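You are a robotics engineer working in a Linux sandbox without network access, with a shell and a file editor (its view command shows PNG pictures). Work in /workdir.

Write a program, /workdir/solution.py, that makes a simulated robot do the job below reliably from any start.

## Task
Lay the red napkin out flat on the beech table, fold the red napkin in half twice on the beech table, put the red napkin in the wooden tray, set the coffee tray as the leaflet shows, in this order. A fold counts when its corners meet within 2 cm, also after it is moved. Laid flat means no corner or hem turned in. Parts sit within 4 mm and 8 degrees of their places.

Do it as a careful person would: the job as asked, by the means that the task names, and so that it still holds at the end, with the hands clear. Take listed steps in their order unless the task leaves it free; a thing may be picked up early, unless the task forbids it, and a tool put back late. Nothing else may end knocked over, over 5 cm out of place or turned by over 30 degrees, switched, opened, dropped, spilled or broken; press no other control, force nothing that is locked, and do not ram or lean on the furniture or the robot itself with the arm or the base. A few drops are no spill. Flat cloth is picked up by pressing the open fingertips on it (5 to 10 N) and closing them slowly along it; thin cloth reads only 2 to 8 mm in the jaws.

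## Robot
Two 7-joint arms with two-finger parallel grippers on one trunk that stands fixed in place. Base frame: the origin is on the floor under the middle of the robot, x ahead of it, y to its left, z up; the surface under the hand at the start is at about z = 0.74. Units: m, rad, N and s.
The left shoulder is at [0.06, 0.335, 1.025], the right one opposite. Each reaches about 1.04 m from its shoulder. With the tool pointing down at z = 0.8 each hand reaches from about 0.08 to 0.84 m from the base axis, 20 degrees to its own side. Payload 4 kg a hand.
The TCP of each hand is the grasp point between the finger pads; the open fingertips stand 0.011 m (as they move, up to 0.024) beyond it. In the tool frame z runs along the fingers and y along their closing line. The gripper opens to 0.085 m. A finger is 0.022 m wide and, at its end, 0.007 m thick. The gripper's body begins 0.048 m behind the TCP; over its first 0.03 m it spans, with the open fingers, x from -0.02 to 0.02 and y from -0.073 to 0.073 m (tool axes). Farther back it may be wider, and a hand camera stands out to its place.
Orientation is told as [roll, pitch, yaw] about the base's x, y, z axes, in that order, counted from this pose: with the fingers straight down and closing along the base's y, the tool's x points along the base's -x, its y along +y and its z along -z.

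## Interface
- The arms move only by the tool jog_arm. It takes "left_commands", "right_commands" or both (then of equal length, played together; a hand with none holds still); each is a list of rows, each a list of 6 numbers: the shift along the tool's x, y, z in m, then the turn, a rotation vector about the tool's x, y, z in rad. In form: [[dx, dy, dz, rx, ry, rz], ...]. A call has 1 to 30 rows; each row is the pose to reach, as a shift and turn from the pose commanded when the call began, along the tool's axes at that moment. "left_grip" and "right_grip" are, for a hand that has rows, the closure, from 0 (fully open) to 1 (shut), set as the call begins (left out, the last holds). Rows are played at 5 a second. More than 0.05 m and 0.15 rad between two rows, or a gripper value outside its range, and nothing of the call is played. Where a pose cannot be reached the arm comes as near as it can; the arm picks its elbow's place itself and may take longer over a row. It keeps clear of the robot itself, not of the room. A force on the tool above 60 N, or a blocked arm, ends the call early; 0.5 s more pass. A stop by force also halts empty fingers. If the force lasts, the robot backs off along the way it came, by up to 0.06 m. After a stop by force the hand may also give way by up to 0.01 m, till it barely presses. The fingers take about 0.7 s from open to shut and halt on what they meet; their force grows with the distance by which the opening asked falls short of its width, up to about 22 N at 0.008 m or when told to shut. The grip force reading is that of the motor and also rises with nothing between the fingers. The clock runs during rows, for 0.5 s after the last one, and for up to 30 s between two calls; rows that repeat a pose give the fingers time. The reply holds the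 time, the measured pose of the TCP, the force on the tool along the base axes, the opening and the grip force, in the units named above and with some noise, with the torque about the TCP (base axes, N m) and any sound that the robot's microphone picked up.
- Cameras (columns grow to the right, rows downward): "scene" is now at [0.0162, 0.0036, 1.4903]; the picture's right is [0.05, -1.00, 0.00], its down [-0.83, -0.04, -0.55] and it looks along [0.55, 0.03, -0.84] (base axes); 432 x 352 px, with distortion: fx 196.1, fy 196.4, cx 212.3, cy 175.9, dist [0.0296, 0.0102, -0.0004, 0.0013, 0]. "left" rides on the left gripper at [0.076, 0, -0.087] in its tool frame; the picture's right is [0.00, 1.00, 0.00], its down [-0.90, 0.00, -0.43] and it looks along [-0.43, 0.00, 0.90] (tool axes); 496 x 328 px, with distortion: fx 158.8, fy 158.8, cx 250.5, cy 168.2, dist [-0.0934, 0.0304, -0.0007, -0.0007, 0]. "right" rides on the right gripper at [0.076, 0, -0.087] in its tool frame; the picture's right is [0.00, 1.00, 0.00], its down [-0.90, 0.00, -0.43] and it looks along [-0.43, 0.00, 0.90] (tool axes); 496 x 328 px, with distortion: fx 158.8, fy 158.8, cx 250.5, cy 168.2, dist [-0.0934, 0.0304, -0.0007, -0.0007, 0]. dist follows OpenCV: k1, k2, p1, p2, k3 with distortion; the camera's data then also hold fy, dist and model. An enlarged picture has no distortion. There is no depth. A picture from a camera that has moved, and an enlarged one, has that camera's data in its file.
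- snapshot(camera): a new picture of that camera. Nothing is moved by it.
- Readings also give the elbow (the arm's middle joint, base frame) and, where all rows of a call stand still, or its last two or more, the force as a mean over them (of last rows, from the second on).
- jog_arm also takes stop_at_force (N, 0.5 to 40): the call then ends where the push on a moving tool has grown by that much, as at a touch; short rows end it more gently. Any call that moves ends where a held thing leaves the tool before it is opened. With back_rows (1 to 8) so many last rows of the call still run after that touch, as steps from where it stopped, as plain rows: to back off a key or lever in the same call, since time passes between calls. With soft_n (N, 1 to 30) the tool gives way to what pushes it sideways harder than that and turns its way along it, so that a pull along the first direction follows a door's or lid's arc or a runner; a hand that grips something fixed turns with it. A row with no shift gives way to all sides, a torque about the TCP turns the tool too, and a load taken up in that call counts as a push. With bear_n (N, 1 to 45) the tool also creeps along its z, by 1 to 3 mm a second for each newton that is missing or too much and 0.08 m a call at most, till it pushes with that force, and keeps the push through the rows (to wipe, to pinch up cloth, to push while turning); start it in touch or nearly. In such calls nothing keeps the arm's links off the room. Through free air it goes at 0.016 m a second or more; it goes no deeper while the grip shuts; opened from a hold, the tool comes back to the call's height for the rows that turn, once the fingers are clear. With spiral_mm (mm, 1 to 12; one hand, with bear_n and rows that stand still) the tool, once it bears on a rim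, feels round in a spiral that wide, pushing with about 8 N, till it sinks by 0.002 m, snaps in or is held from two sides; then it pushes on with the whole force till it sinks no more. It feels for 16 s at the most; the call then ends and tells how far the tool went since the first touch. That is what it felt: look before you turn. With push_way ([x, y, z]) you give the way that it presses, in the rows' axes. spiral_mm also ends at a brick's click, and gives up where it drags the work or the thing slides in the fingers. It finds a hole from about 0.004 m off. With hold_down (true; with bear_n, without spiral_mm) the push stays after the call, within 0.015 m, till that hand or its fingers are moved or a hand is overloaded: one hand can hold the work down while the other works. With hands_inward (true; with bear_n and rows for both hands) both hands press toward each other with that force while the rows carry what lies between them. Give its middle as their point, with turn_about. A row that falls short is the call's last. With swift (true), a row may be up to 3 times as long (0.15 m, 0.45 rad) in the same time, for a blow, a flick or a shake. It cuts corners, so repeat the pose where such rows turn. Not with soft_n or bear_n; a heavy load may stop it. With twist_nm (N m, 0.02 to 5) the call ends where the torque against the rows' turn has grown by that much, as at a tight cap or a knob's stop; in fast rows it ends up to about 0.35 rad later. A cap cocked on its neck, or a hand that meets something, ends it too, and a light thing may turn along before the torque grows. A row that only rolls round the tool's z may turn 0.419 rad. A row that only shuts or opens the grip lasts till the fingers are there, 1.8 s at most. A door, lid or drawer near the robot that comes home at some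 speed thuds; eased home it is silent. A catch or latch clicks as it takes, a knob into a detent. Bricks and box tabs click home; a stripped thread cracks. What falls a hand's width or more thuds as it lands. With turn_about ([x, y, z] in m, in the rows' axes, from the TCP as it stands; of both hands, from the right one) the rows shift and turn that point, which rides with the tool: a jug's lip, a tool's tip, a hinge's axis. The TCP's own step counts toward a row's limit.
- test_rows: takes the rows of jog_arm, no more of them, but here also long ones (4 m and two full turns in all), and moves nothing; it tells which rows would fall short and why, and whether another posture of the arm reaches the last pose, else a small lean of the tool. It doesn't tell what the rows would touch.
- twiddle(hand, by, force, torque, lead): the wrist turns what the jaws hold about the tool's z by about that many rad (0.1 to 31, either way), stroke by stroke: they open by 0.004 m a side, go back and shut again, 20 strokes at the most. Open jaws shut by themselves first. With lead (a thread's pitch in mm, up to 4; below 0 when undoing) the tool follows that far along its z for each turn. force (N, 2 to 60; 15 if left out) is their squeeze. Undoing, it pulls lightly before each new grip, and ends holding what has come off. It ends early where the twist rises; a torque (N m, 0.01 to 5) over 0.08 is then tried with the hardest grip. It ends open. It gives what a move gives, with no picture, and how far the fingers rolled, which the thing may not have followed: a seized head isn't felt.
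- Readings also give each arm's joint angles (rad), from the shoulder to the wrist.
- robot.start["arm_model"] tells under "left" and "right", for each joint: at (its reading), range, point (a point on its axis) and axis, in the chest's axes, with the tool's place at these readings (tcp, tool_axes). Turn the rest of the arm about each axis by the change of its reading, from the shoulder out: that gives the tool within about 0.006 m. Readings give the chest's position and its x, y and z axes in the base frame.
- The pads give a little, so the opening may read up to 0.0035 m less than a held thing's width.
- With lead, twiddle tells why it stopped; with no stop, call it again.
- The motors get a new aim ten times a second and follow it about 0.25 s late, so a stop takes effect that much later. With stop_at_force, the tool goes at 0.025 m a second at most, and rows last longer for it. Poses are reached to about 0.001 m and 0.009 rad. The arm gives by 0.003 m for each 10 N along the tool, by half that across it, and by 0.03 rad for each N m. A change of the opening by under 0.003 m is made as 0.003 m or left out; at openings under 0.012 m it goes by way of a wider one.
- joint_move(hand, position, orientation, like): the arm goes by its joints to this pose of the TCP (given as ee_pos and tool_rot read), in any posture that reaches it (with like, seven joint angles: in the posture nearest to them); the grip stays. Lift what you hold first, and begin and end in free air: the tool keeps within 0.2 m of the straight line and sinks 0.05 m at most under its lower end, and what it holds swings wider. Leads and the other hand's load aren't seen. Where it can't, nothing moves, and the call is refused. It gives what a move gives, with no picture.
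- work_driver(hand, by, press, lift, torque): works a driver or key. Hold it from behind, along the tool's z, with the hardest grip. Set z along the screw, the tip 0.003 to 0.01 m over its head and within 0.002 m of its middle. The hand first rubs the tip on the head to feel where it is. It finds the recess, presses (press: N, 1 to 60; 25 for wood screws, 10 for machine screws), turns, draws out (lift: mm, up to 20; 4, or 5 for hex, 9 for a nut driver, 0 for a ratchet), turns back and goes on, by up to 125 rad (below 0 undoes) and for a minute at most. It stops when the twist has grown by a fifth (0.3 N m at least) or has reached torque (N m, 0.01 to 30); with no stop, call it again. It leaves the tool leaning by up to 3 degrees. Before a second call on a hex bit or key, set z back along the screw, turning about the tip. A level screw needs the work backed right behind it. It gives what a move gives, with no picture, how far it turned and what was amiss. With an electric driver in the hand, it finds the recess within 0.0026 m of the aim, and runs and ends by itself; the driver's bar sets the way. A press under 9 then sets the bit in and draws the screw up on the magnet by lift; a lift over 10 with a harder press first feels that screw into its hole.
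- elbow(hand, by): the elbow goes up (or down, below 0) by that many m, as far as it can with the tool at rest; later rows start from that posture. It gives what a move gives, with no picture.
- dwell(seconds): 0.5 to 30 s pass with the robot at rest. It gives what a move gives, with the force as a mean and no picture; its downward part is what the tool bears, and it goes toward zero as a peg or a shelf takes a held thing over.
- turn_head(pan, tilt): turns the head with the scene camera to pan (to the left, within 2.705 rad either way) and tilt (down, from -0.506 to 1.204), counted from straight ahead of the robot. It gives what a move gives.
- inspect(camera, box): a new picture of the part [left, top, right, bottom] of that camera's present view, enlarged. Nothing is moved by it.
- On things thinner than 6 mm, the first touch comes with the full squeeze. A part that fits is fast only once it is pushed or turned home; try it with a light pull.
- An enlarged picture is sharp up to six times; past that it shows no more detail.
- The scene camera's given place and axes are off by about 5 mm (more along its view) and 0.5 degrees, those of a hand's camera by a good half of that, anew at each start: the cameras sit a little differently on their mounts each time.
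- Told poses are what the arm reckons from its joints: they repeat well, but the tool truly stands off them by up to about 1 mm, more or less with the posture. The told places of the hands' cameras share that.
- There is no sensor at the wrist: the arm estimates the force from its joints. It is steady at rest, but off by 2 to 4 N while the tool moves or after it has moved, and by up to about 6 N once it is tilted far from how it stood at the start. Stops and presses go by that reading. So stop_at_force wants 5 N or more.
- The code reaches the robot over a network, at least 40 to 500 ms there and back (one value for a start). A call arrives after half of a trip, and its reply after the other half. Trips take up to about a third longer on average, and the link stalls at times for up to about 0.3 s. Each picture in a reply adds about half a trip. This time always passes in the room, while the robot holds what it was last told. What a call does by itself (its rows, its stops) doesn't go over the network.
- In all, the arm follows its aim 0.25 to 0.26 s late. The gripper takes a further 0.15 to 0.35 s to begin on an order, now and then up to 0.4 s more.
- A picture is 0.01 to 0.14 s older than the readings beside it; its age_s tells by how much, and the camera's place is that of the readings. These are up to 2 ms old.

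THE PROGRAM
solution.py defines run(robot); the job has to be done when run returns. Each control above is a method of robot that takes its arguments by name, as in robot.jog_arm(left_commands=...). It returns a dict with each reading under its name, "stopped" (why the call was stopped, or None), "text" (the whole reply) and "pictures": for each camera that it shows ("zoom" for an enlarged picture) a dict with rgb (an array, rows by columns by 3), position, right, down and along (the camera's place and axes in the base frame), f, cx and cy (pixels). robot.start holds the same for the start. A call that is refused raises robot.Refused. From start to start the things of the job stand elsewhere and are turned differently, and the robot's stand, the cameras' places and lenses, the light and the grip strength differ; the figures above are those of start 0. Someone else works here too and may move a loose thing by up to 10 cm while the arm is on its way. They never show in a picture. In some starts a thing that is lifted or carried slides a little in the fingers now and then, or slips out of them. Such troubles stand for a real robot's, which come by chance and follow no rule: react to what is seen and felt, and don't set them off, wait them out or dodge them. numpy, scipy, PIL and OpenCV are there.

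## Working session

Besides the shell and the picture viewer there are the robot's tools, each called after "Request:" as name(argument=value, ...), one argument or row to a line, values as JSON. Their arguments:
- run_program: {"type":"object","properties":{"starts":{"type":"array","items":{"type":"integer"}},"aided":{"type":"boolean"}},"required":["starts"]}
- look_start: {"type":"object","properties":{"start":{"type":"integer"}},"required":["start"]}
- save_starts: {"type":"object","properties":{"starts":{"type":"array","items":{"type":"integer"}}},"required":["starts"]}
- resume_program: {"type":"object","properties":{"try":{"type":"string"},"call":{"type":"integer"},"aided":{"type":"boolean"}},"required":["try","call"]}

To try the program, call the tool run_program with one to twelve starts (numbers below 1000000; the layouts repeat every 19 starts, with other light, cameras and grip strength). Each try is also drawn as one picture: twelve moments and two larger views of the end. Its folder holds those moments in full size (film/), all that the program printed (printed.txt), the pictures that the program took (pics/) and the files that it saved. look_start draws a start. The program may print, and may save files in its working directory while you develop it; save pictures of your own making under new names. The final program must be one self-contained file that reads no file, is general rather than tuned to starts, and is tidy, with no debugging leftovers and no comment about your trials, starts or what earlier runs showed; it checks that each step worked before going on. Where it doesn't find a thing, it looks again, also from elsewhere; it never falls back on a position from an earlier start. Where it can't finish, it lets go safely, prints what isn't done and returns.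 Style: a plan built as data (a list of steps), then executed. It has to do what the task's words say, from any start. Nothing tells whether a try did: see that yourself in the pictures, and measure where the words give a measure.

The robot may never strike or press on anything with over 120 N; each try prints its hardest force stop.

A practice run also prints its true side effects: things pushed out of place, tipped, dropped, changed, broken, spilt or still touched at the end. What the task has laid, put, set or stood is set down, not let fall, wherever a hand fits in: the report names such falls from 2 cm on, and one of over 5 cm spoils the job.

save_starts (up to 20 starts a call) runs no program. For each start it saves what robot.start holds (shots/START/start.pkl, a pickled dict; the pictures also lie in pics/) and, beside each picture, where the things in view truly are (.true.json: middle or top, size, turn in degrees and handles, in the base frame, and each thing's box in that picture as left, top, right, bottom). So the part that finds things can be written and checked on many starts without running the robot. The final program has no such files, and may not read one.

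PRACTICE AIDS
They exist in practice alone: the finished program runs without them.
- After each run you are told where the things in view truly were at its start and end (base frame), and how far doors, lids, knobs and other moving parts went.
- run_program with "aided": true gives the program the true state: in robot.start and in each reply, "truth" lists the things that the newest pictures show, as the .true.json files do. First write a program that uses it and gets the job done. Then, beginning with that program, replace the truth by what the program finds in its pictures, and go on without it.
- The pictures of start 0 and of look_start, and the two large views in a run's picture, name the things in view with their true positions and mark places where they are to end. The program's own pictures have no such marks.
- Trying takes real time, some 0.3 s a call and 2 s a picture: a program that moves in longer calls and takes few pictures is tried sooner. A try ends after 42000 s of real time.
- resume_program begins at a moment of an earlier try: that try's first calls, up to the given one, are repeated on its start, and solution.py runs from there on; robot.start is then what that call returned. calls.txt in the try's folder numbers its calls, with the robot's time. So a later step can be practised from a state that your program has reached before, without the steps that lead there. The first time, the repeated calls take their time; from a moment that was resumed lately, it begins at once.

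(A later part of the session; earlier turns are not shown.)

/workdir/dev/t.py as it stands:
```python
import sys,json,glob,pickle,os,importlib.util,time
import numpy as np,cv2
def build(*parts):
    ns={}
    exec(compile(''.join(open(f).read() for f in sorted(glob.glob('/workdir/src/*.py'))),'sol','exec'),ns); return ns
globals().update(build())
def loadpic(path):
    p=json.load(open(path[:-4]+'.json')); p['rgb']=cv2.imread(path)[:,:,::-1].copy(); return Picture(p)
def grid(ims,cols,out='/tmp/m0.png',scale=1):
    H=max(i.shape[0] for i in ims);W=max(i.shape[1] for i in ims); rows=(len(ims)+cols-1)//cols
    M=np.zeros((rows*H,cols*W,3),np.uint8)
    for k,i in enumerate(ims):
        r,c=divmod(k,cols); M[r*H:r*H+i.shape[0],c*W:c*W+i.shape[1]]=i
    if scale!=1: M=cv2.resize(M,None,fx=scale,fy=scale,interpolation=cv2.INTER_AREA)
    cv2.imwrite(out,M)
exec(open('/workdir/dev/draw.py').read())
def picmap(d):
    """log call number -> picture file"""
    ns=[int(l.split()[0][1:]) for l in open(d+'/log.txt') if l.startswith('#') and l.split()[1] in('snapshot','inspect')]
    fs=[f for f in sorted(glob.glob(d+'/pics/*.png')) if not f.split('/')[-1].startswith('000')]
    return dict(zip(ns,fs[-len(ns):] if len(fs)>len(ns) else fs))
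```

```bash
cd /workdir; cat src/42_flatten.py src/45_fold.py
```

```text
# ---------------------------------------------------------------- laying the napkin flat

HANG_Z = 1.075           # of the fingertips, with the napkin hanging clear of the table
SPREADS = 20


class Hold(Pinch):
    """A pinch on the outline, with what is known of the place: the hems it lies on and the corner it is."""

    def __init__(self, spot, ridge, opening, worth, hems=(), corner=None):
        super().__init__(spot, ridge, opening)
        self.worth, self.hems, self.corner = worth, set(hems) - {-1}, corner

    def with_yaw(self, yaw):
        hold = copy.copy(self)
        hold.ridge = yaw
        return hold


def holds_on(job, cloth):
    """The places at which the napkin can be taken. Each miss makes the jaws open wider."""
    room, outline, normal, count = job.room, cloth.outline, cloth.normal, len(cloth.outline)
    wider = 0.008 * min(job.misses, 2)
    hem_at = np.full(count, -1)
    for number, (first, size) in enumerate(cloth.hem_runs()):
        hem_at[(first + np.arange(size)) % count] = number if size > 30 else -1
    holds = [Hold(corner.xy + RIDGE_INSET * along + (RIDGE_OFFSET + wider / 2) * across, heading(along), 0.04 + wider,
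                  2 * corner.score - 0.7, hem_at[[corner.index - 5, (corner.index + 5) % count]], corner)
             for corner in cloth.corners for along, across in (corner.legs, corner.legs[::-1])]
    inward = np.roll(outline, 22, axis=0) + np.roll(outline, -22, axis=0) - 2 * outline
    sharpness = np.sum(inward * normal, axis=1) / 0.044
    tips = (sharpness == ndimage.maximum_filter1d(sharpness, 25, mode="wrap")) & (sharpness > 0.4)
    inward = inward * (sharpness > 0)[:, None] + 0.01 * normal
    spots = outline + 0.025 * inward / length(inward)[:, None]
    weave = cloth.weave_at(spots)
    for i in np.flatnonzero((tips | (np.arange(count) % 14 == 0)) & ~cloth.cut):
        if any(length(corner.xy - outline[i]) < 0.04 for corner in cloth.corners):
            continue
        if hem_at[i] >= 0 and sharpness[i] < 0.2:
            holds.append(Hold(outline[i] + RIDGE_INSET * normal[i], heading(normal[i]), 0.05 + wider, 0.45, [hem_at[i]]))
        else:
            holds += [Hold(spots[i], weave[i] + quarter, 0.05 + wider, 0.7 * sharpness[i] * tips[i])
                      for quarter in (0, np.pi / 2)]

    def free(hold):
        fingers = hold.spot + np.outer((1, -1), unit(hold.ridge + np.pi / 2)) * (hold.opening / 2 + 0.004)
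        off_rim = np.abs(room.things["wooden tray"].outside_by(fingers) + 0.005).min() > 0.02
        return (room.on_table(fingers, 0.008).all() and room.clearance(fingers, but="wooden tray").min() > 0.02
                and off_rim and cloth.view.at(cloth.mask, hold.spot) > 0.5)

    return [hold for hold in holds if free(hold)]


def share_a_hem(first, second):
    """Whether two holds are neighbouring corners."""
    return bool(first.corner and second.corner and first.corner.parity != second.corner.parity
                and min(first.corner.score, second.corner.score) > 0.77 and length(first.spot - second.spot) < 0.30)


def promise(first, second):
    """How well the napkin is likely to open when it hangs from these two holds."""
    line = first.spot - second.spot
    span, worth = length(line), first.worth + second.worth
    if span < 0.15:
        return -np.inf
    worth += sum(0.4 * abs(unit(hold.ridge) @ line) / span for hold in (first, second) if hold.corner)
    if share_a_hem(first, second):
        return worth + 3
    if first.hems & second.hems:
        return worth + 1 + 3 * span
    return worth - 8 * max(span - 0.24, 0) - 2 * bool(first.corner and second.corner)


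class Spread:
    """One go at spreading the napkin: lift it, pull it taut between the hands, and draw it over the table."""

    def __init__(self, job, holds):
        self.job, self.y = job, job.strip_middle()
        room = job.room
        self.far = min(room.back(self.y + 0.17), room.back(self.y - 0.17))
        self.turn, self.way, self.span, self.widest = 0.0, 1, 0.0, 0.0
        self.by_corners = len(holds) == 2 and share_a_hem(*holds.values())
        if len(holds) == 2:
            line = holds["left"].spot - holds["right"].spot
            self.turn = wrap(np.pi / 2 - heading(line))
            self.span = length(line) - sum(length(slack) for slack in slack_for(holds).values())
            self.widest = 0.35
        if self.by_corners:
            self.way = 1 if sum(turned(sum(hold.corner.legs), self.turn)[0] for hold in holds.values()) < 0 else -1
            self.widest = NAPKIN - sum(RIDGE_INSET if abs(unit(hold.ridge) @ direction(line)) > 0.707
                                       else RIDGE_OFFSET + hold.opening / 2 for hold in holds.values())
        self.end = min(self.far - 0.03, room.front + 0.35) - 0.06 if self.way > 0 else room.front + 0.085
        choices = [self._wrist_choices(hand, hold) for hand, hold in holds.items()]
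        self.cost, best = min(((self._cost(choice), choice) for choice in itertools.product(*choices)),
                              key=lambda option: option[0])
        self.holds = {hand: hold for hand, (_, hold, _) in zip(holds, best)}
        self.last_yaws = {hand: yaw for hand, (_, _, yaw) in zip(holds, best)}

    def _wrist_choices(self, hand, hold):
        """The best ways to turn a wrist: what each costs, the hold with its yaw, and the yaw at the end."""
        room, choices = self.job.room, []
        middle = middle_yaw(hand, hold.spot)
        nearest = middle + wrap(hold.ridge - middle, np.pi)
        for yaw in (nearest, nearest - np.sign(nearest - middle) * np.pi):
            first = awkwardness(room, hand, hold.with_yaw(yaw).tool(hand, 0.0))
            for quarters in (np.floor, np.ceil):
                last_yaw = quarters((yaw + self.turn) / (np.pi / 2)) * np.pi / 2
                last = fingertips_at((self.end, self.y + SIDE[hand] * self.span / 2), TABLE_Z, last_yaw)
                twist = abs(last_yaw - yaw - self.turn) * (1.5 if self.by_corners else 0.25)
                cost = first + awkwardness(room, hand, within_reach(hand, last)) + twist
                choices.append((cost + 0.02 * abs(SIDE[hand] * yaw - 1.6), hold.with_yaw(yaw), last_yaw))
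        return choices

    def _cost(self, choice):
        cost = sum(part[0] for part in choice)
        if len(choice) == 1:
            return cost
        holds = {hand: hold for hand, (_, hold, _) in zip(HANDS, choice)}
        slack, parked = slack_for(holds), self.job.rig.aim
        down = [shifted(hold.tool(hand, 0.0), xy=slack[hand]) for hand, hold in holds.items()]
        pairs = [down, [shifted(tool, xy=0.2 * (parked[hand][:2] - tool[:2])) for hand, tool in zip(HANDS, down)],
                 [pose((0, SIDE[hand] * self.span / 2), 1, yaw) for hand, (_, _, yaw) in zip(HANDS, choice)]]
        return (cost + 100 * max(crowding(*pair) for pair in pairs) + 4 * max(abs(self.turn) - 1.65, 0)
                + 0.08 * abs(self.turn) + 0.3 * (self.way < 0))

    def _poses(self, hands, middle, z, span, part=1.0):
        """The hands about this middle, with this part of their turn done."""
        line = unit(np.pi / 2 - (1 - part) * self.turn)
        yaws = {hand: (1 - part) * self.holds[hand].ridge + part * self.last_yaws[hand] for hand in hands}
        return {hand: within_reach(hand, fingertips_at(middle + SIDE[hand] * line * span / 2, z, yaws[hand]))
                for hand in hands}

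    def _tips(self, hands):
        rig = self.job.rig
        tips = np.array([(rig.aim[hand][:3] + SHUT_TIP * axes_of(rig.aim[hand])[:, 2])[:2] for hand in hands])
        return tips.mean(axis=0), length(tips[0] - tips[-1])

    def run(self, cloth):
        job, rig, front = self.job, self.job.rig, self.job.room.front
        if not take(job, cloth, self.holds):
            return
        hands = list(self.holds)
        start, span = self._tips(hands)
        above = np.array([front + 0.03 if self.way > 0 else min(self.end + 0.27, self.far - 0.03), self.y])
        follow(job, [self._poses(hands, start + part * (above - start), z, span, part)
                     for part, z in ((0, 0.80), (0.25, 0.90), (0.5, 0.98), (0.75, 1.04), (1, HANG_Z))])
        if len(holding(job, hands)) == 2 and self.widest > span + 0.004:
            taut = not rig.move(self._poses(hands, above, HANG_Z, self.widest), stop_at_force=5)
            span = self._tips(hands)[1] - 0.01 * taut
        held = holding(job, hands)
        if len(held) == 1 < len(hands):
            other, = set(hands) - set(held)
            rig.dash({other: pose((0.42, 0.38 * SIDE[other]), 1.08, rig.aim[other][5])})
            hands, span = held, 0.0
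        if held:
            self._lay(hands, span, above[0])

    def _lay(self, hands, span, start):
        """Lay the napkin down behind the hands: drawn over the table's front edge, or lowered toward the robot."""
        front, end, way = self.job.room.front, self.end, self.way
        if way > 0:
            path = [(front - 0.025, 1.035), (front - 0.025, 0.915), (front + 0.11, 0.80)]
        else:
            path = [(start + part * (end - start), z) for part, z in ((0, 1.035), (0.2, 0.985), (0.5, 0.90), (0.8, 0.815))]
        path += [(end + 0.008 * way, 0.772), (end, TABLE_Z + 0.004)]
        follow(self.job, [self._poses(hands, np.array([x, self.y]), z, span) for x, z in path], speed=0.18)
        sweeps = {}
        for hand in hands:
            outward, across = np.array([way, SIDE[hand] * (span > 0)]), unit(self.last_yaws[hand] + np.pi / 2)
            sweeps[hand] = outward * (0.015, 0.004) + across * (across @ outward) * self.holds[hand].opening / 2
        let_go(self.job, {hand: self.holds[hand].opening + 0.004 for hand in hands}, sweeps)


def plan_spread(job, cloth, one_handed):
    """The most promising way to lift the napkin that also suits the arms."""
    holds = holds_on(job, cloth)
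    if not holds:
        raise StepFailed("no part of the napkin lies free")
    for hold in holds:
        hold.worth += job.chance.normal(0, 0.06 + 0.15 * job.misses)
    pairs = [(promise(*pair), pair) for pair in itertools.combinations(holds, 2) if not one_handed]
    best, best_value = None, -1.0
    for value, pair in sorted(pairs, key=lambda option: -option[0])[:60]:
        for left, right in (pair, pair[::-1]):
            if value > best_value and left.spot[1] > right.spot[1] - 0.06:
                spread = Spread(job, {"left": left, "right": right})
                if value - spread.cost > best_value and spread.cost < 1.5:
                    best, best_value = spread, value - spread.cost
    if best:
        return best
    singles = sorted(holds, key=lambda hold: -hold.worth - 4 * length(hold.spot - cloth.middle))[:6]
    spreads = [(hold, Spread(job, {hand: hold})) for hold in singles for hand in HANDS]
    return min(spreads, key=lambda option: option[1].cost + 0.1 * singles.index(option[0]))[1]


def smooth_out(job, cloth):
    """Stroke the corners outward with the shut fingertips, two opposite ones at a time."""
    rig, corners = job.rig, cloth.quadrangle()
    for left, right in (corners[[0, 2]], corners[[1, 3]]):
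        line = direction(left - right)
        spots = {"left": left - 0.026 * line, "right": right + 0.026 * line}
        above, down = ({hand: within_reach(hand, fingertips_at(spot, z, SIDE[hand] * np.pi / 2))
                        for hand, spot in spots.items()} for z in (0.80, TABLE_Z + 0.005))
        rig.dash(above, dict.fromkeys(HANDS, 0.0))
        rig.move(down, speed=0.12)
        stroke = np.clip((NAPKIN * np.sqrt(2) - length(left - right)) / 2, 0, 0.02) + 0.006
        rig.move({hand: [rig.aim[hand]] * 3 + [shifted(rig.aim[hand], xy=SIDE[hand] * stroke * line)] for hand in HANDS},
                 speed=0.04, rest=1, bear_n=4)
        rig.move({hand: shifted(rig.aim[hand], 0.06) for hand in HANDS}, speed=0.15)


def lies_flat(cloth, slack=0.0):
    """Whether the outline is the whole square, with no corner or hem turned in."""
    return (cloth.area > (0.965 - 3 * slack) * NAPKIN ** 2 and cloth.sides().min() > 0.278 - slack
            and cloth.bulge() < 0.012 + slack / 2 and cloth.hem.mean() > 0.8)


def flatten(job):
    """Spread the napkin again and again, each time by the best places that show, till it lies flat."""
    smoothed, areas = 0, []
    for _ in range(SPREADS):
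        cloth = look_at_napkin(job)
        if lies_flat(cloth, 0.004 * smoothed) and (len(cloth.corners) == 4 or not smoothed):
            return
        if len(cloth.corners) == 4 and lies_flat(cloth, 0.03) and smoothed < 2:
            smooth_out(job, cloth)
            smoothed += 1
            continue
        areas += [cloth.area] * (not job.misses)
        stuck = len(areas) > 3 and max(areas[-3:]) < 0.5 * NAPKIN ** 2
        spread = plan_spread(job, cloth, one_handed=stuck or job.misses > 3)
        if len(spread.holds) == 1:
            areas.clear()
        spread.run(cloth)
        smoothed = 0
    raise StepFailed("the napkin would not lie flat")


# ---------------------------------------------------------------- folding the napkin and putting it away

FORWARD = np.array([1.0, 0.0])
FOLD_TRIES = 4


def is_rectangle(cloth, size, slack):
    """Whether the outline is a rectangle of this depth and width."""
    return np.abs(cloth.sides() - np.tile(size, 2)).max() < slack and cloth.bulge() < slack


def axes_across(cloth):
    """The middle of a rectangular outline, and the directions forward and to the left along its sides."""
    far_left, near_left, near_right, far_right = corners = cloth.quadrangle()
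    leftward = direction(far_left + near_left - near_right - far_right)
    return corners.mean(axis=0), turned(leftward, -np.pi / 2), leftward


def slip_off(job, hands, way, reach):
    """Open the leaning fingers a little and draw them off the crease that they have laid down."""
    rig = job.rig
    rig.stay(hands, gap=0.02, rows=2)
    rig.move({hand: [shifted(rig.aim[hand], 0.0, way * reach), shifted(rig.aim[hand], 0.07, way * (reach + 0.015))]
              for hand in hands}, speed=0.1, go_on=True)


def fold_once(job):
    """Lift the napkin by the middles of its side hems, so that it hangs folded, and draw it onto the table."""
    front, y = job.room.front, job.strip_middle()
    for _ in range(FOLD_TRIES):
        cloth = look_at_napkin(job)
        if not is_rectangle(cloth, (NAPKIN, NAPKIN), 0.035):
            break
        corners = cloth.quadrangle()
        middles = {"left": corners[:2].mean(axis=0), "right": corners[2:].mean(axis=0)}
        line = direction(middles["left"] - middles["right"])
        pinches = {hand: Pinch(cloth.edge_towards(middle, SIDE[hand] * line) - SIDE[hand] * RIDGE_INSET * line,
                               heading(line) - np.pi * (hand == "right"), 0.042 + 0.004 * job.misses)
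                   for hand, middle in middles.items()}
        if not take(job, cloth, pinches):
            continue
        span = length(pinches["left"].spot - pinches["right"].spot)
        path = [{hand: fingertips_at(pinch.spot, 0.92, pinch.ridge) for hand, pinch in pinches.items()}]
        path += [{hand: fingertips_at((front + x, y + SIDE[hand] * span / 2), z, SIDE[hand] * np.pi / 2, 0.5 * FORWARD)
                  for hand in HANDS} for x, z in ((-0.03, 0.92), (-0.03, 0.81), (0.06, 0.77), (0.21, 0.751))]
        follow(job, path, speed=0.15, rest=1)
        slip_off(job, HANDS, FORWARD, 0.03)
        if is_rectangle(look_at_napkin(job), (NAPKIN / 2, NAPKIN), 0.02):
            return
        break
    raise StepFailed("the first fold is not true")


def fold_again(job):
    """Lift the folded strip by the middles of its long edges, and lay it down toward the left."""
    for _ in range(FOLD_TRIES):
        cloth = look_at_napkin(job)
        if not is_rectangle(cloth, (NAPKIN / 2, NAPKIN), 0.025):
            break
        middle, forward, leftward = axes_across(cloth)
        near, far = cloth.edge_towards(middle, -forward), cloth.edge_towards(middle, forward)
        pinches = {"left": Pinch(far - 0.017 * forward, heading(forward) + np.pi, FOLD2[0], 0.05 * forward),
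                   "right": Pinch(near + FOLD2[1] * forward, heading(forward), FOLD2[0], -0.05 * forward)}
        if not take(job, cloth, pinches, force=FOLD2[2]):
            continue
        top, last = 0.93 - FOLD2[0] / 2, min(0.055, 0.085 - middle[1])

        def poses(along, z, lean):
            return {hand: fingertips_at(pinch.spot + along * leftward, z, pinch.ridge, pinch.lean + lean * leftward)
                    for hand, pinch in pinches.items()}

        follow(job, [poses(0, top, 0)], speed=0.15, rest=1)
        follow(job, [poses(last - 0.225, top, 0.4)], speed=0.15, rest=2)
        follow(job, [poses(last + along, z, 0.4) for along, z in
                     ((-0.205, top - 0.028), (-0.095, top - 0.068), (-0.035, 0.79), (0, 0.755))], speed=0.12, rest=1)
        slip_off(job, HANDS, leftward, 0.045)
        if is_rectangle(look_at_napkin(job), (NAPKIN / 2, NAPKIN / 2), 0.045):
            return
        break
    raise StepFailed("the second fold is not true")


def scoop_up(job):
    """Take the folded napkin by the middle of its far crease. Returns that crease's outward direction.

    One finger holds the layers down while the other, on the table, pushes them all up against it.
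    """
    rig = job.rig
    for _ in range(FOLD_TRIES):
        cloth = look_at_napkin(job)
        middle, forward, leftward = axes_across(cloth)
        pinch = Pinch(cloth.edge_towards(middle, forward) - 0.021 * forward, heading(leftward), 0.06, 0.09 * forward)
        if approach(job, cloth, {"left": pinch}):
            rig.move({"left": pinch.tool("left", 0.007)}, speed=0.12)
            rig.stay(["left"], rows=4, bear_n=7)
            for gap in (0.045, 0.03, 0.015, 0.0):
                rig.move({"left": shifted(rig.aim["left"], xy=-0.0075 * forward)}, {"left": gap}, speed=0.02, bear_n=7)
            if holding(job, ["left"]):
                job.misses = 0
                return forward
            let_go(job, {"left": 0.054}, {"left": 0.027 * forward})
        job.misses += 1
    raise StepFailed("the folded napkin could not be picked up")


def move_folded(job, find_place):
    """Lift the folded napkin, which lets its layers hang true, and lay it down at a place."""
    rig = job.rig
    forward = scoop_up(job)
    spot, yaw = rig.aim["left"][:2].copy(), rig.aim["left"][5]
    follow(job, [{"left": fingertips_at(spot - back * forward, z, yaw)} for back, z in ((0.03, 0.82), (0.06, 0.905))],
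           speed=0.15, rest=1)
    centre, way, floor = find_place()
    yaw += wrap(heading(way) - heading(forward))
    follow(job, [{"left": within_reach("left", fingertips_at(centre + along * way, z, yaw))} for along, z in
                 ((-0.16, 0.905), (-0.15, 0.85), (-0.08, 0.815), (-0.02, 0.785), (0.025, floor + 0.007))],
           speed=0.12, spin=0.5, rest=1)
    rig.stay(["left"], rows=2, bear_n=4)
    for gap in (0.018, 0.036, 0.054):
        rig.move({"left": shifted(rig.aim["left"], xy=0.009 * way)}, {"left": gap}, speed=0.025, go_on=True, bear_n=4)
    rig.move({"left": shifted(rig.aim["left"], 0.1)}, speed=0.12, go_on=True)


def square_up(job):
    move_folded(job, lambda: (np.array([job.room.front + 0.17, job.strip_middle()]), FORWARD, TABLE_Z))
    look_at_napkin(job)


def put_away(job):
    def in_wooden_tray():
        tray = job.room.things["wooden tray"]
        return tray.centre, unit(np.pi / 2 + wrap(tray.yaw, np.pi / 2)), TABLE_Z + 0.005

    look_at_wooden_tray(job)
    move_folded(job, in_wooden_tray)
```

```bash
cd /workdir; cat dev/wrap.py dev/draw.py dev/n1.py dev/zs.py dev/cyc.py
```

```text
# ================================================================ development harness
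import time as _time, pickle as _pickle, traceback as _tb
_LOG=open('log.txt','a')
def log(*a): print(' '.join(map(str,a)).replace(', ',',').replace('-0.0,','0,').replace('0.0,','0,').replace('[0.','[.').replace(',0.',',.').replace('-0.','-.'),file=_LOG,flush=True)
def r3(v,n=3): return np.round(np.asarray(v,float),n).tolist()
TRUTH={}
class Spy:
    def __init__(s,robot):
        s.r=robot; s.Refused=robot.Refused; s.n=0; s.start=robot.start; s.note(s.start)
        if 'left_ee_pos' not in s.start: s.start=s.dwell(seconds=0.5)
    def note(s,o):
        for t in (o.get('truth') or []): TRUTH[t['name']]=t
    def __getattr__(s,name):
        f=getattr(s.r,name)
        def call(**k):
            t=_time.time(); o=f(**k); s.n+=1; s.note(o)
            if name in('snapshot','inspect'): log('#%d'%s.n,name,k.get('camera')); return o
            hs=[h for h in HANDS if h+'_commands' in k or k.get('hand')==h]
            opts={a:b for a,b in k.items() if not a.endswith('commands') and a not in('like',)}
            log('#%d'%s.n,name[:4],len(k.get(hs[0]+'_commands',[])) if hs else '',{a:(round(b,2) if isinstance(b,float) else b) for a,b in opts.items()},'t',o.get('time'),o.get('stopped') or '',
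                *['%s %s %s F%s gap %s q%s'%(h[0].upper(),r3(o[h+'_ee_pos']),r3(o[h+'_tool_rot'],2),r3(o[h+'_contact_force'],0),o[h+'_finger_gap'],r3(o[h+'_joint angles'],1)) for h in hs if h+'_ee_pos' in o])
            ex=[l for l in o['text'].split('\n') if l and not l.startswith(('left_','right_','time','chest','head','left joints','right joints'))]
            if ex: log('    ',ex)
            return o
        return call
def ip(p): return tuple(int(round(float(v))) for v in p)
_PIC=[0]; _LAST={}; LIMIT=[1e9]
class TimeUp(Exception): pass
def save_cloth(c,tag,pinches=()):
    n=TRUTH.get('red napkin'); o=draw_cloth(c,n and n['own_corners'],'%s %s'%(tag,n['lies_open'] if n else ''))
    for h,p in pinches:
        col=(0,255,0) if h=='left' else (255,255,0); a=unit(p.ridge); b=unit(p.ridge+np.pi/2)*p.opening/2
        for sg in(1,-1): cv2.line(o,ip(c.view.pixel(p.spot+sg*b-0.011*a)),ip(c.view.pixel(p.spot+sg*b+0.011*a)),col,3)
    cv2.imwrite('top_%s.png'%tag,o)
def apart():
    C=np.array(TRUTH['red napkin']['own_corners']); return sorted(int(1000*length(a[:2]-b[:2])) for a,b in itertools.combinations(C,2))
def truth(tag):
    n=TRUTH.get('red napkin')
    if n: log('TRUE',tag,n['lies_open'],n['top_z'],n['own_corners'],apart())
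_look=look_at_napkin
def look_at_napkin(job):
    c=_look(job); _PIC[0]+=1; _LAST['tag']='%02d'%_PIC[0]
    log('LOOK',_LAST['tag'],'call',job.rig.robot.n,'t',job.rig.reply['time'],'area %.3f hem %.2f'%(c.area/NAPKIN**2,c.hem.mean()),'sides',r3(c.sides()),'bulge %.3f'%c.bulge(),'corners',[(r3(k.xy),round(k.score,2),k.parity) for k in c.corners])
    truth(_LAST['tag']); save_cloth(c,_LAST['tag'])
    if job.rig.reply['time']>LIMIT[0] or job.misses>5: raise TimeUp()
    return c
_approach=approach
def approach(job,cloth,pinches):
    log('TAKE',{h:(('corner' if getattr(p,'corner',None) else 'hem' if getattr(p,'hems',None) else 'fold'),r3(p.spot),round(np.degrees(p.ridge)),round(p.opening,3)) for h,p in pinches.items()})
    save_cloth(cloth,_LAST['tag'],pinches.items()); before={h:p.spot.copy() for h,p in pinches.items()}
    o=_approach(job,cloth,pinches); log('NEAR',o,{h:r3(1000*(p.spot-before[h]),1) for h,p in pinches.items()}); return o
_shift_to=Cloth.shift_to
def shift_to(self,other,xy):
    o=_shift_to(self,other,xy); log('  like %.2f'%o[1]); return o
Cloth.shift_to=shift_to
_plan=plan_spread
def plan_spread(job,cloth,one_handed):
    t=_time.process_time(); s=_plan(job,cloth,one_handed)
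    log('PLAN n',len(s.holds),'by_corners',s.by_corners,'way',s.way,'turn %.2f span %.3f widest %.3f cost %.2f cpu %.1f'%(s.turn,s.span,s.widest,s.cost,_time.process_time()-t)); return s
def ip(p): return tuple(int(round(float(v))) for v in p)
def draw_cloth(c,truth=None,label=''):
    v=c.view; o=np.clip(v.rgb[...,::-1]-4,0,255).astype(np.uint8).copy()
    if c.found:
        px=v.pixel(c.outline); n=len(px)
        cv2.polylines(o,[px.round().astype(np.int32)],True,(60,60,60),1)
        for a,m in c.hem_runs():
            if m>25: cv2.polylines(o,[(px-v.pixel(c.outline+c.normal*0.003)+px)[(a+np.arange(m))%n].round().astype(np.int32)],False,(255,80,0),2)
        for k in c.corners:
            cv2.circle(o,ip(v.pixel(k.xy)),9,(255,0,255) if k.parity else (0,255,255),2); cv2.putText(o,'%d'%(100*k.score),ip(v.pixel(k.xy-sum(k.legs)*0.018)+[-8,4]),0,0.45,(0,0,0),1)
    if truth is not None:
        for i,q in enumerate(truth): cv2.putText(o,str(i),ip(v.pixel(np.array(q[:2]))+[-5,5]),0,0.55,(0,150,0),2)
    cv2.putText(o,label,(2,14),0,0.55,(0,0,0),2)
    return o
SPREADS=30
FOLD2=(0.064,0.016,10)
VARIANTS=[(0.064,0.016,10),(0.072,0.0245,10),(0.072,0.008,10)]
_slip=slip_off
_follow=follow
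def follow(job,ws,**k):
    o=_follow(job,ws,**k)
    if _LAST.get('peek'): job.rig.snapshot('right'); truth('hang')
    return o
def run(robot):
    global FOLD2
    job=Job(Spy(robot)); log('START',_time.time()); LIMIT[0]=340
    k=int(1000*TRUTH['red napkin']['centre'][0]) if TRUTH else 0
    try:
        survey(job); log('ROOM',job.room.front,job.room.left,{n:(r3(b.centre),round(np.degrees(b.yaw))) for n,b in job.room.things.items()},{c:r3(1000*e,1) for c,e in job.rig.camera_error.items()})
        make_room(job); log('SIDES',job.room.free_sides())
        for rnd in range(5):
            FOLD2=VARIANTS[(k+rnd)%3]
            try:
                flatten(job); log('STEP flat'); print('flat',int(job.rig.reply['time']),TRUTH.get('red napkin',{}).get('lies_open'),end='; ')
                fold_once(job); log('STEP fold1'); print('fold1',apart()[:2],end='; ')
            except StepFailed as e:
                log('FAILED',e); print(e,end='; '); continue
            _LAST['peek']=True
            try: fold_again(job); ok=True
            except StepFailed as e: log('FAILED',e); ok=False
            _LAST['peek']=False
            log('STEP fold2',FOLD2); print('fold2',FOLD2[:2],ok,apart()[-1],end='; ')
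            try:
                square_up(job); log('STEP square'); print('square',apart()[-1],end='; ')
                if job.rig.reply['time']>215:
                    put_away(job); job.park(-0.3,0.0); job.rig.enlarge('scene',at_height(job.room.things['wooden tray'].corners(),0.75)); truth('tray'); print('tray',apart()[-1],end='; ')
                    return_wooden_tray(job); truth('end'); break
            except StepFailed as e: log('FAILED',e); print(e,end='; ')
    except TimeUp: print('time up')
    except StepFailed as e: print(e)
    except Exception: log(_tb.format_exc()); print(_tb.format_exc()[-300:])
    log('END',_time.time())
"""zs.py run cols scale start:tag ... : raw top views (no marks) with true corners"""
import sys; exec(open('/workdir/dev/t.py').read())
import re
def looks(run,s):
    d=f'/workdir/runs/{run}_start{s}'; pm=picmap(d); out={}; L=open(d+'/log.txt').read().split('\n')
    for i,l in enumerate(L):
        if l.startswith('LOOK'):
            w=l.split(); t=L[i+1].split(); out[w[1]]=(pm[int(w[3])],eval(t[4]) if t and t[0]=='TRUE' else None,t[2] if t else '')
    return out
if __name__=='__main__':
    run,cols,sc=sys.argv[1],int(sys.argv[2]),float(sys.argv[3]); ims=[]
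    for a in sys.argv[4:]:
        s,tag=a.split(':'); f,C,op=looks(run,s)[tag]; P=loadpic(f); c=np.mean(C,0)[:2] if float(op)>0.7 else None
        if c is None: c=P.position[:2]+P.axes[2,:2]*(0.74-P.position[2])/P.axes[2,2]; c=np.array([0.39,c[1]])
        v=TopView(P,c-0.175,c+0.175,0.001/sc); o=np.clip(v.rgb[...,::-1]-4,0,255).astype(np.uint8).copy()
        for i,q in enumerate(C): cv2.circle(o,ip(v.pixel(np.array(q[:2]))),2,(0,200,0),-1)
        cv2.putText(o,a+' '+op+' z'+','.join('%d'%(1000*q[2]-740) for q in C),(2,12),0,0.45,(0,0,0),1); ims.append(o)
    grid(ims,cols)
import sys,re,glob
run=sys.argv[1]
ss=sys.argv[2].split(',') if len(sys.argv)>2 else [d.split('start')[1] for d in sorted(glob.glob(f'runs/{run}_start*'))]
for s in ss:
    print('==',s); out=''; on=False
    for l in open(f'runs/{run}_start{s}/log.txt'):
        if l.startswith('LOOK'):
            if out: print(out)
            w=l.split(); out='%s c%s a%s k%d '%(w[1],w[3],w[7][1:4],l.count('([')); on=False; first=True
        elif l.startswith('TRUE') and out and first: out+='op%s '%l.split()[2]; first=False
        elif l.startswith('PLAN'): w=l.split(); out+='%s w%s t%s '%('BC' if w[4]=='True' else '',w[6],w[8])
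        elif l.startswith('TAKE'): out+='+'.join(re.findall(r"\('(\w+)'",l))
        elif l.startswith('NEAR'): out+=' NOTNEAR' if 'False' in l else ''
        elif l.startswith(('STEP','FAILED')): out+=' ['+l.strip()+']'
        elif l.startswith('#') and 'jog' in l and out:
            g=[round(1000*float(x),1) for x in re.findall(r'gap ([-\d.]+)',l)]
            F=re.findall(r'F\[(.*?)\]',l); P=[eval(x) for x in re.findall(r'[LR] (\[.*?\])',l)]
            st=re.search(r' t [\d.]+ (.*?) ?[LR] \[',l).group(1).strip()[:20]
            if "_grip': 1.0" in l: on=True; out+=' |%s%s'%('SMOOTH' if 'swift' in l else '',g); on='swift' not in l
            elif on and "_grip': 0." in l: on=False
            elif on and 'bear_n' not in l:
                sp=round(sum((a-b)**2 for a,b in zip(*P))**.5,3) if len(P)==2 else ''
                out+=' |%s%s %s%s'%('STR ' if 'stop_at' in l else '',sp,g,(' !'+st) if st else '')
        elif l.startswith('     [') and 'reach' in l: out+=' [reach]'
    print(out.replace(', ',','))
```

```bash
cd /workdir; python3 dev/cyc.py 016 21,25,28,31,33,34 | cut -c1-260; which gcc cc g++ clang tcc; python3 -c "import numba" ; python3 -c "import mujoco"; pip list 2>/dev/null | head -40
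```

```text
== 21
01 c19 a.20 k2 op0.21  w1 t0.00 corner |[2.4] | [2.4] | [2.4]
02 c31 a.35 k1 op0.35  w1 t-1.81 corner+hem |[2.0, 5.5] |0.144 [2.0, 0.0] !stopped in row 3 (ri |0.148 [2.0, 0.0] | [0.0] | [2.0]
03 c46 a.25 k0 op0.25  w1 t1.30 fold+fold |[3.5, 3.3] |0.152 [3.5, 2.9] |STR 0.164 [3.3, 2.4] !stopped in row 1 (le |0.161 [3.3, 2.4]
04 c60 a.30 k0 op0.31  w1 t0.14 fold+fold |[5.9, 2.9] |0.144 [3.3, 2.9] |STR 0.181 [3.3, 2.9] !stopped in row 1 (le |0.175 [2.9, 2.9]
05 c74 a.63 k2 op0.62 BC w-1 t-.10 corner+corner |[2.4, 2.0] |0.238 [2.4, 2.0] |STR 0.263 [2.4, 2.0] |0.262 [2.4, 2.0]
06 c88 a.82 k3 op0.8 BC w1 t-1.55 corner+corner |[3.3, 3.3] |0.193 [2.0, 2.0] |STR 0.231 [2.0, 2.0] !stopped in row 1 (le |0.225 [2.0, 2.0]
07 c102 a.85 k2 op0.84  w1 t1.47 corner+hem |[2.0, 2.0] |0.208 [2.0, 2.0] |STR 0.221 [2.0, 2.0] !stopped in row 1 (ri |0.215 [2.0, 2.0]
08 c116 a.96 k2 op0.93 BC w1 t-1.50 corner+corner |[2.0, 2.0] |0.256 [2.0, 2.0] |STR 0.261 [2.0, 2.0] |0.264 [2.0, 2.0]
09 c130 a.99 k3 op0.98 BC w1 t-1.55 corner+corner |[3.3, 2.0] |0.256 [2.0, 2.0] |STR 0.262 [2.0, 2.0] |0.265 [2.0, 2.0]
10 c144 a.01 k4 op0.99  [STEP flat]
11 c146 a.01 k4 op0.99 fold+fold |[2.0, 2.0] |0.266 [2.0, 2.0]
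12 c157 a.51 k3 op0.53  [STEP fold1]
13 c159 a.52 k3 op0.53 fold+fold [reach] NOTNEAR
14 c162 a.52 k3 op0.53 fold+fold |[2.9, 3.5] |0.123 [2.9, 3.5] |0.124 [2.9, 3.5] |0.123 [2.9, 3.5]
15 c178 a.26 k2 op0.26  [STEP fold2 (0.072,.008,10)]
16 c180 a.26 k2 op0.26 fold |[3.3] | [3.3] | [3.3]
17 c197 a.26 k2 op0.26 
== 25
01 c19 a.22 k1 op0.23  w1 t-1.28 fold+fold |[2.9, 8.4] |0.138 [2.9, 2.9] |STR 0.23 [3.2, 2.9] !stopped in row 2 (le |0.223 [3.2, 2.9]
02 c33 a.60 k3 op0.59 BC w-1 t0.73 corner+corner |[2.9, 3.6] |0.245 [2.5, 2.1] |STR 0.264 [2.5, 2.1] |0.262 [2.5, 2.1]
03 c47 a.89 k4 op0.9  |SMOOTH[0.0, 0.0] |SMOOTH[0.0, 0.0] [reach]
04 c57 a.96 k4 op0.96  [STEP flat]
05 c59 a.96 k4 op0.96 fold+fold |[2.1, 2.5] |0.266 [2.1, 2.1]
06 c70 a.55 k4 op0.54  [FAILED the first fold is not true]
07 c72 a.55 k4 op0.54 BC w1 t-.29 corner+corner |[2.5, 2.5] |0.249 [2.1, 2.1] |0.251 [2.1, 2.1]
08 c85 a.68 k2 op0.67 BC w-1 t-.37 corner+corner |[2.1, 4.0] |0.259 [2.1, 2.1] |0.26 [2.1, 2.1]
09 c98 a.96 k3 op0.96 BC w1 t1.58 corner+corner |[3.2, 2.5] |0.249 [2.1, 2.5] |STR 0.262 [2.1, 2.5] |0.264 [2.1, 2.5]
10 c113 a.97 k2 op0.97 BC w1 t1.55 corner+corner |[2.1, 2.5] |0.26 [2.1, 2.5] |0.26 [2.1, 2.5]
11 c126 a.97 k2 op0.99  [STEP flat]
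12 c128 a.97 k2 op0.99 fold+fold |[6.8, 2.1] |0.267 [2.5, 2.1]
13 c139 a.51 k1 op0.51  [STEP fold1]
14 c141 a.51 k1 op0.51 fold+fold |[7.2, 6.1] |0.112 [2.9, 2.9] |0.113 [2.9, 2.9] |0.114 [2.9, 2.9]
15 c157 a.29 k2 op0.29  [STEP fold2 (0.064,.016,10)]
16 c159 a.28 k2 op0.29 fold |[10.1] | [10.1] | [10.1]
17 c176 a.22 k1 op0.23 
== 28
01 c19 a.22 k1 op0.22  w1 t-1.26 corner+hem |[2.1, 4.7] |0.165 [2.1, 4.4] |STR 0.186 [2.1, 4.4] !stopped in row 1 (ri |0.18 [2.1, 4.4]
02 c33 a.26 k2 op0.24  w1 t0.17 corner+fold |[2.9, 2.1] |0.203 [2.9, 2.1] |STR 0.295 [2.9, 2.1] !stopped in row 2 (ri |0.287 [2.9, 2.1]
03 c48 a.68 k2 op0.66 BC w-1 t-.19 corner+corner |[2.1, 2.1] |0.256 [2.1, 2.1] |STR 0.261 [2.1, 2.1] |0.262 [1.6, 2.1]
04 c62 a.86 k4 op0.85 BC w-1 t-.01 corner+corner |[2.1, 2.3] |0.255 [2.1, 2.1] |STR 0.26 [2.1, 2.1] |0.26 [2.1, 2.1]
05 c76 a.89 k4 op0.88 BC w1 t1.48 corner+corner |[2.1, 2.3] |0.248 [2.1, 2.1] |STR 0.265 [2.1, 2.1] |0.266 [2.1, 2.1]
06 c91 a.98 k4 op0.96  [STEP flat]
07 c93 a.98 k4 op0.96 fold+fold |[1.6, 2.1] |0.267 [1.6, 2.1]
08 c104 a.53 k1 op0.52  [STEP fold1]
09 c106 a.53 k1 op0.52 fold+fold |[4.7, 3.6] |0.108 [2.3, 3.6] |0.11 [2.3, 3.6] |0.108 [2.3, 3.6] [reach]
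10 c122 a.61 k1 op0.26  [FAILED the second fold is not true] [STEP fold2 (0.072,.0245,10)]
11 c124 a.27 k1 op0.26 fold |[6.0] | [2.9] | [2.9]
12 c141 a.27 k0 op0.27  [STEP square]
13 c145 a.27 k0 op0.27 fold |[3.6] | [2.3] | [2.3] | [2.9] |[6.0] | [6.0]
== 31
01 c19 a.23 k0 op0.22  w1 t-1.39 fold+fold |[3.8, 6.3] |0.149 [3.2, 3.5] |STR 0.199 [3.2, 3.5] !stopped in row 1 (ri |0.191 [3.2, 3.5]
02 c33 a.41 k1 op0.4  w1 t0.59 fold+corner |[8.8, 2.4] |0.201 [3.2, 2.4] |STR 0.242 [3.2, 2.4] !stopped in row 1 (ri |0.232 [3.2, 2.4]
03 c47 a.86 k2 op0.83  w1 t0.26 corner+hem |[2.8, 2.4] |0.201 [2.1, 2.4] |STR 0.215 [2.1, 2.4] !stopped in row 1 (le |0.209 [2.1, 2.1]
04 c62 a.85 k1 op0.8  w1 t-.01 hem+corner |[8.0, 2.4] |0.201 [8.0, 2.4] |STR 0.224 [8.0, 2.4] !stopped in row 1 (le |0.216 [8.0, 2.4]
05 c76 a.86 k2 op0.83 BC w-1 t0.04 corner+corner |[2.4, 2.4] |0.255 [2.1, 2.4] |STR 0.265 [2.1, 2.4] |0.264 [2.1, 2.4]
06 c90 a.92 k3 op0.91 BC w-1 t-.01 corner+corner |[2.1, 2.1] |0.254 [2.1, 2.1] |STR 0.262 [2.1, 2.1] |0.264 [2.1, 2.1]
07 c104 a.88 k4 op0.87  |SMOOTH[0.0, 0.0] |SMOOTH[0.0, 0.0]
08 c114 a.99 k4 op0.97  [STEP flat]
09 c116 a.99 k4 op0.97 fold+fold |[2.1, 2.1] |0.266 [2.1, 2.1]
10 c127 a.50 k3 op0.47  [STEP fold1]
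11 c129 a.50 k3 op0.47 fold+fold |[4.6, 3.2] |0.098 [3.2, 3.2] |0.098 [3.2, 3.2] |0.098 [3.2, 3.2] [reach]
12 c145 a.27 k2 op0.27  [STEP fold2 (0.072,.0245,10)] [reach]
13 c147 a.27 k3 op0.27 fold |[3.5] | [3.5] [reach] | [3.5] [reach] [reach] [reach]
14 c164 a.25 k1 op0.23  [STEP square] [reach] [reach]
15 c168 a.25 k1 op0.23 fold |[4.9] | [3.5] [reach] | [3.5] [reach] [reach] [reach] [reach] [reach] [reach] [reach] [reach] [reach] [FAILED the wooden tray is not to be seen] [reach]
16 c193 a.17 k0 op0.17 
== 33
01 c19 a.26 k1 op0.27  w1 t-1.28 corner+fold |[3.3, 3.3] |0.184 [2.0, 3.3] |STR 0.277 [2.0, 3.3] !stopped in row 2 (ri |0.269 [2.0, 3.3]
02 c33 a.40 k3 op0.4  w1 t0.26 fold+corner |[2.0, 2.3] |0.221 [2.0, 2.3] |STR 0.254 [2.0, 2.3] !stopped in row 1 (le |0.241 [2.0, 2.3]
03 c47 a.86 k4 op0.86 BC w-1 t0.13 corner+corner |[2.0, 2.6] |0.254 [2.0, 2.3] |STR 0.262 [2.0, 2.3] |0.263 [2.0, 2.6]
04 c61 a.95 k4 op0.97  |SMOOTH[0.0, 0.0] |SMOOTH[0.0, 0.0]
05 c71 a.97 k4 op0.99  [STEP flat]
06 c73 a.97 k4 op0.99 fold+fold |[2.0, 2.0] |0.262 [2.0, 2.0]
07 c84 a.55 k5 op0.55  [FAILED the first fold is not true]
08 c86 a.55 k5 op0.55 BC w-1 t-.13 corner+corner |[2.3, 2.6] |0.263 [2.3, 2.3] |0.262 [2.3, 2.3]
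09 c99 a.52 k3 op0.53  w1 t-.01 corner+corner |[2.3, 4.0] |0.255 [2.0, 2.3] |STR 0.264 [2.0, 2.3] !stopped in row 1 (le |0.255 [2.0, 2.3]
10 c114 a.41 k0 op0.44  w1 t-.02 hem+hem |[4.0, 3.3] |0.135 [2.6, 3.3] |STR 0.138 [2.6, 2.6] !stopped in row 1 (le |0.134 [2.6, 2.6]
11 c128 a.36 k1 op0.38  w1 t-1.05 corner+fold |[2.0, 5.6] |0.184 [2.0, 2.6] |STR 0.201 [2.0, 2.6] !stopped in row 1 (ri |0.196 [2.0, 2.6]
12 c142 a.23 k2 op0.24  w1 t0.00 corner |[4.0] | [2.6] | [3.6]
13 c154 a.36 k0 op0.37  w1 t1.21 fold+hem |[3.6, 5.3] |0.184 [3.6, 2.6] |STR 0.229 [3.6, 2.6] !stopped in row 1 (le |0.221 [3.6, 2.6]
14 c168 a.37 k2 op0.39  w1 t-.31 corner+fold |[2.0, 4.0] |0.226 [2.0, 2.6] |STR 0.272 [2.0, 2.6] !stopped in row 1 (le |0.266 [2.0, 2.6]
15 c183 a.33 k2 op0.34 
== 34
01 c19 a.24 k1 op0.24  w1 t-1.22 corner+fold |[6.3, 10.5] |0.146 [0.0, 4.5] !stopped in row 3 (le |0.147 [0.0, 4.5] | [0.0] | [3.9]
02 c34 a.25 k1 op0.25  w1 t-1.21 corner+fold |[3.9, 3.3] |0.204 [2.4, 2.7] |STR 0.279 [2.4, 2.4] !stopped in row 2 (le |0.271 [2.4, 2.4]
03 c48 a.35 k1 op0.34  w1 t0.91 hem+corner |[7.5, 4.8] |0.144 [3.3, 2.1] |STR 0.168 [3.3, 2.1] !stopped in row 1 (le |0.163 [3.3, 2.1]
04 c62 a.57 k2 op0.56  w1 t1.78 hem+corner |[2.1, 2.4] |0.15 [2.1, 2.4] |STR 0.151 [2.1, 2.4] !stopped in row 1 (ri |0.149 [2.1, 2.4]
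05 c76 a.85 k2 op0.84 BC w-1 t-.22 corner+corner |[2.1, 2.1] |0.22 [2.1, 2.1] |STR 0.232 [2.1, 2.1] |0.232 [2.1, 2.1]
06 c90 a.95 k3 op0.93 BC w1 t-.06 corner+corner |[2.1, 2.1] |0.259 [2.1, 2.1] |STR 0.264 [2.1, 2.1] |0.265 [2.1, 2.1]
07 c104 a.99 k4 op0.97  [STEP flat]
08 c106 a.99 k4 op0.97 fold+fold |[2.4, 3.3] |0.266 [2.4, 2.1]
09 c117 a.51 k1 op0.51  [STEP fold1]
10 c119 a.51 k1 op0.51 fold+fold |[3.9, 4.8] |0.121 [3.9, 4.5] |0.12 [3.9, 4.5] |0.122 [3.9, 4.5]
11 c135 a.25 k0 op0.25  [STEP fold2 (0.072,.008,10)]
12 c137 a.25 k0 op0.25 fold |[6.3] | [6.3] | [6.3]
13 c154 a.26 k0 op0.25  [STEP square]
14 c158 a.26 k1 op0.25 fold |[4.8] | [4.8] | [4.8] | [4.8] |[6.0] | [6.0]which: no gcc in (/usr/local/sbin:/usr/local/bin:/usr/sbin:/usr/bin:/sbin:/bin)
which: no cc in (/usr/local/sbin:/usr/local/bin:/usr/sbin:/usr/bin:/sbin:/bin)
which: no g++ in (/usr/local/sbin:/usr/local/bin:/usr/sbin:/usr/bin:/sbin:/bin)
which: no clang in (/usr/local/sbin:/usr/local/bin:/usr/sbin:/usr/bin:/sbin:/bin)
which: no tcc in (/usr/local/sbin:/usr/local/bin:/usr/sbin:/usr/bin:/sbin:/bin)
Traceback (most recent call last):
  File "<string>", line 1, in <module>
    import numba
ModuleNotFoundError: No module named 'numba'
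```

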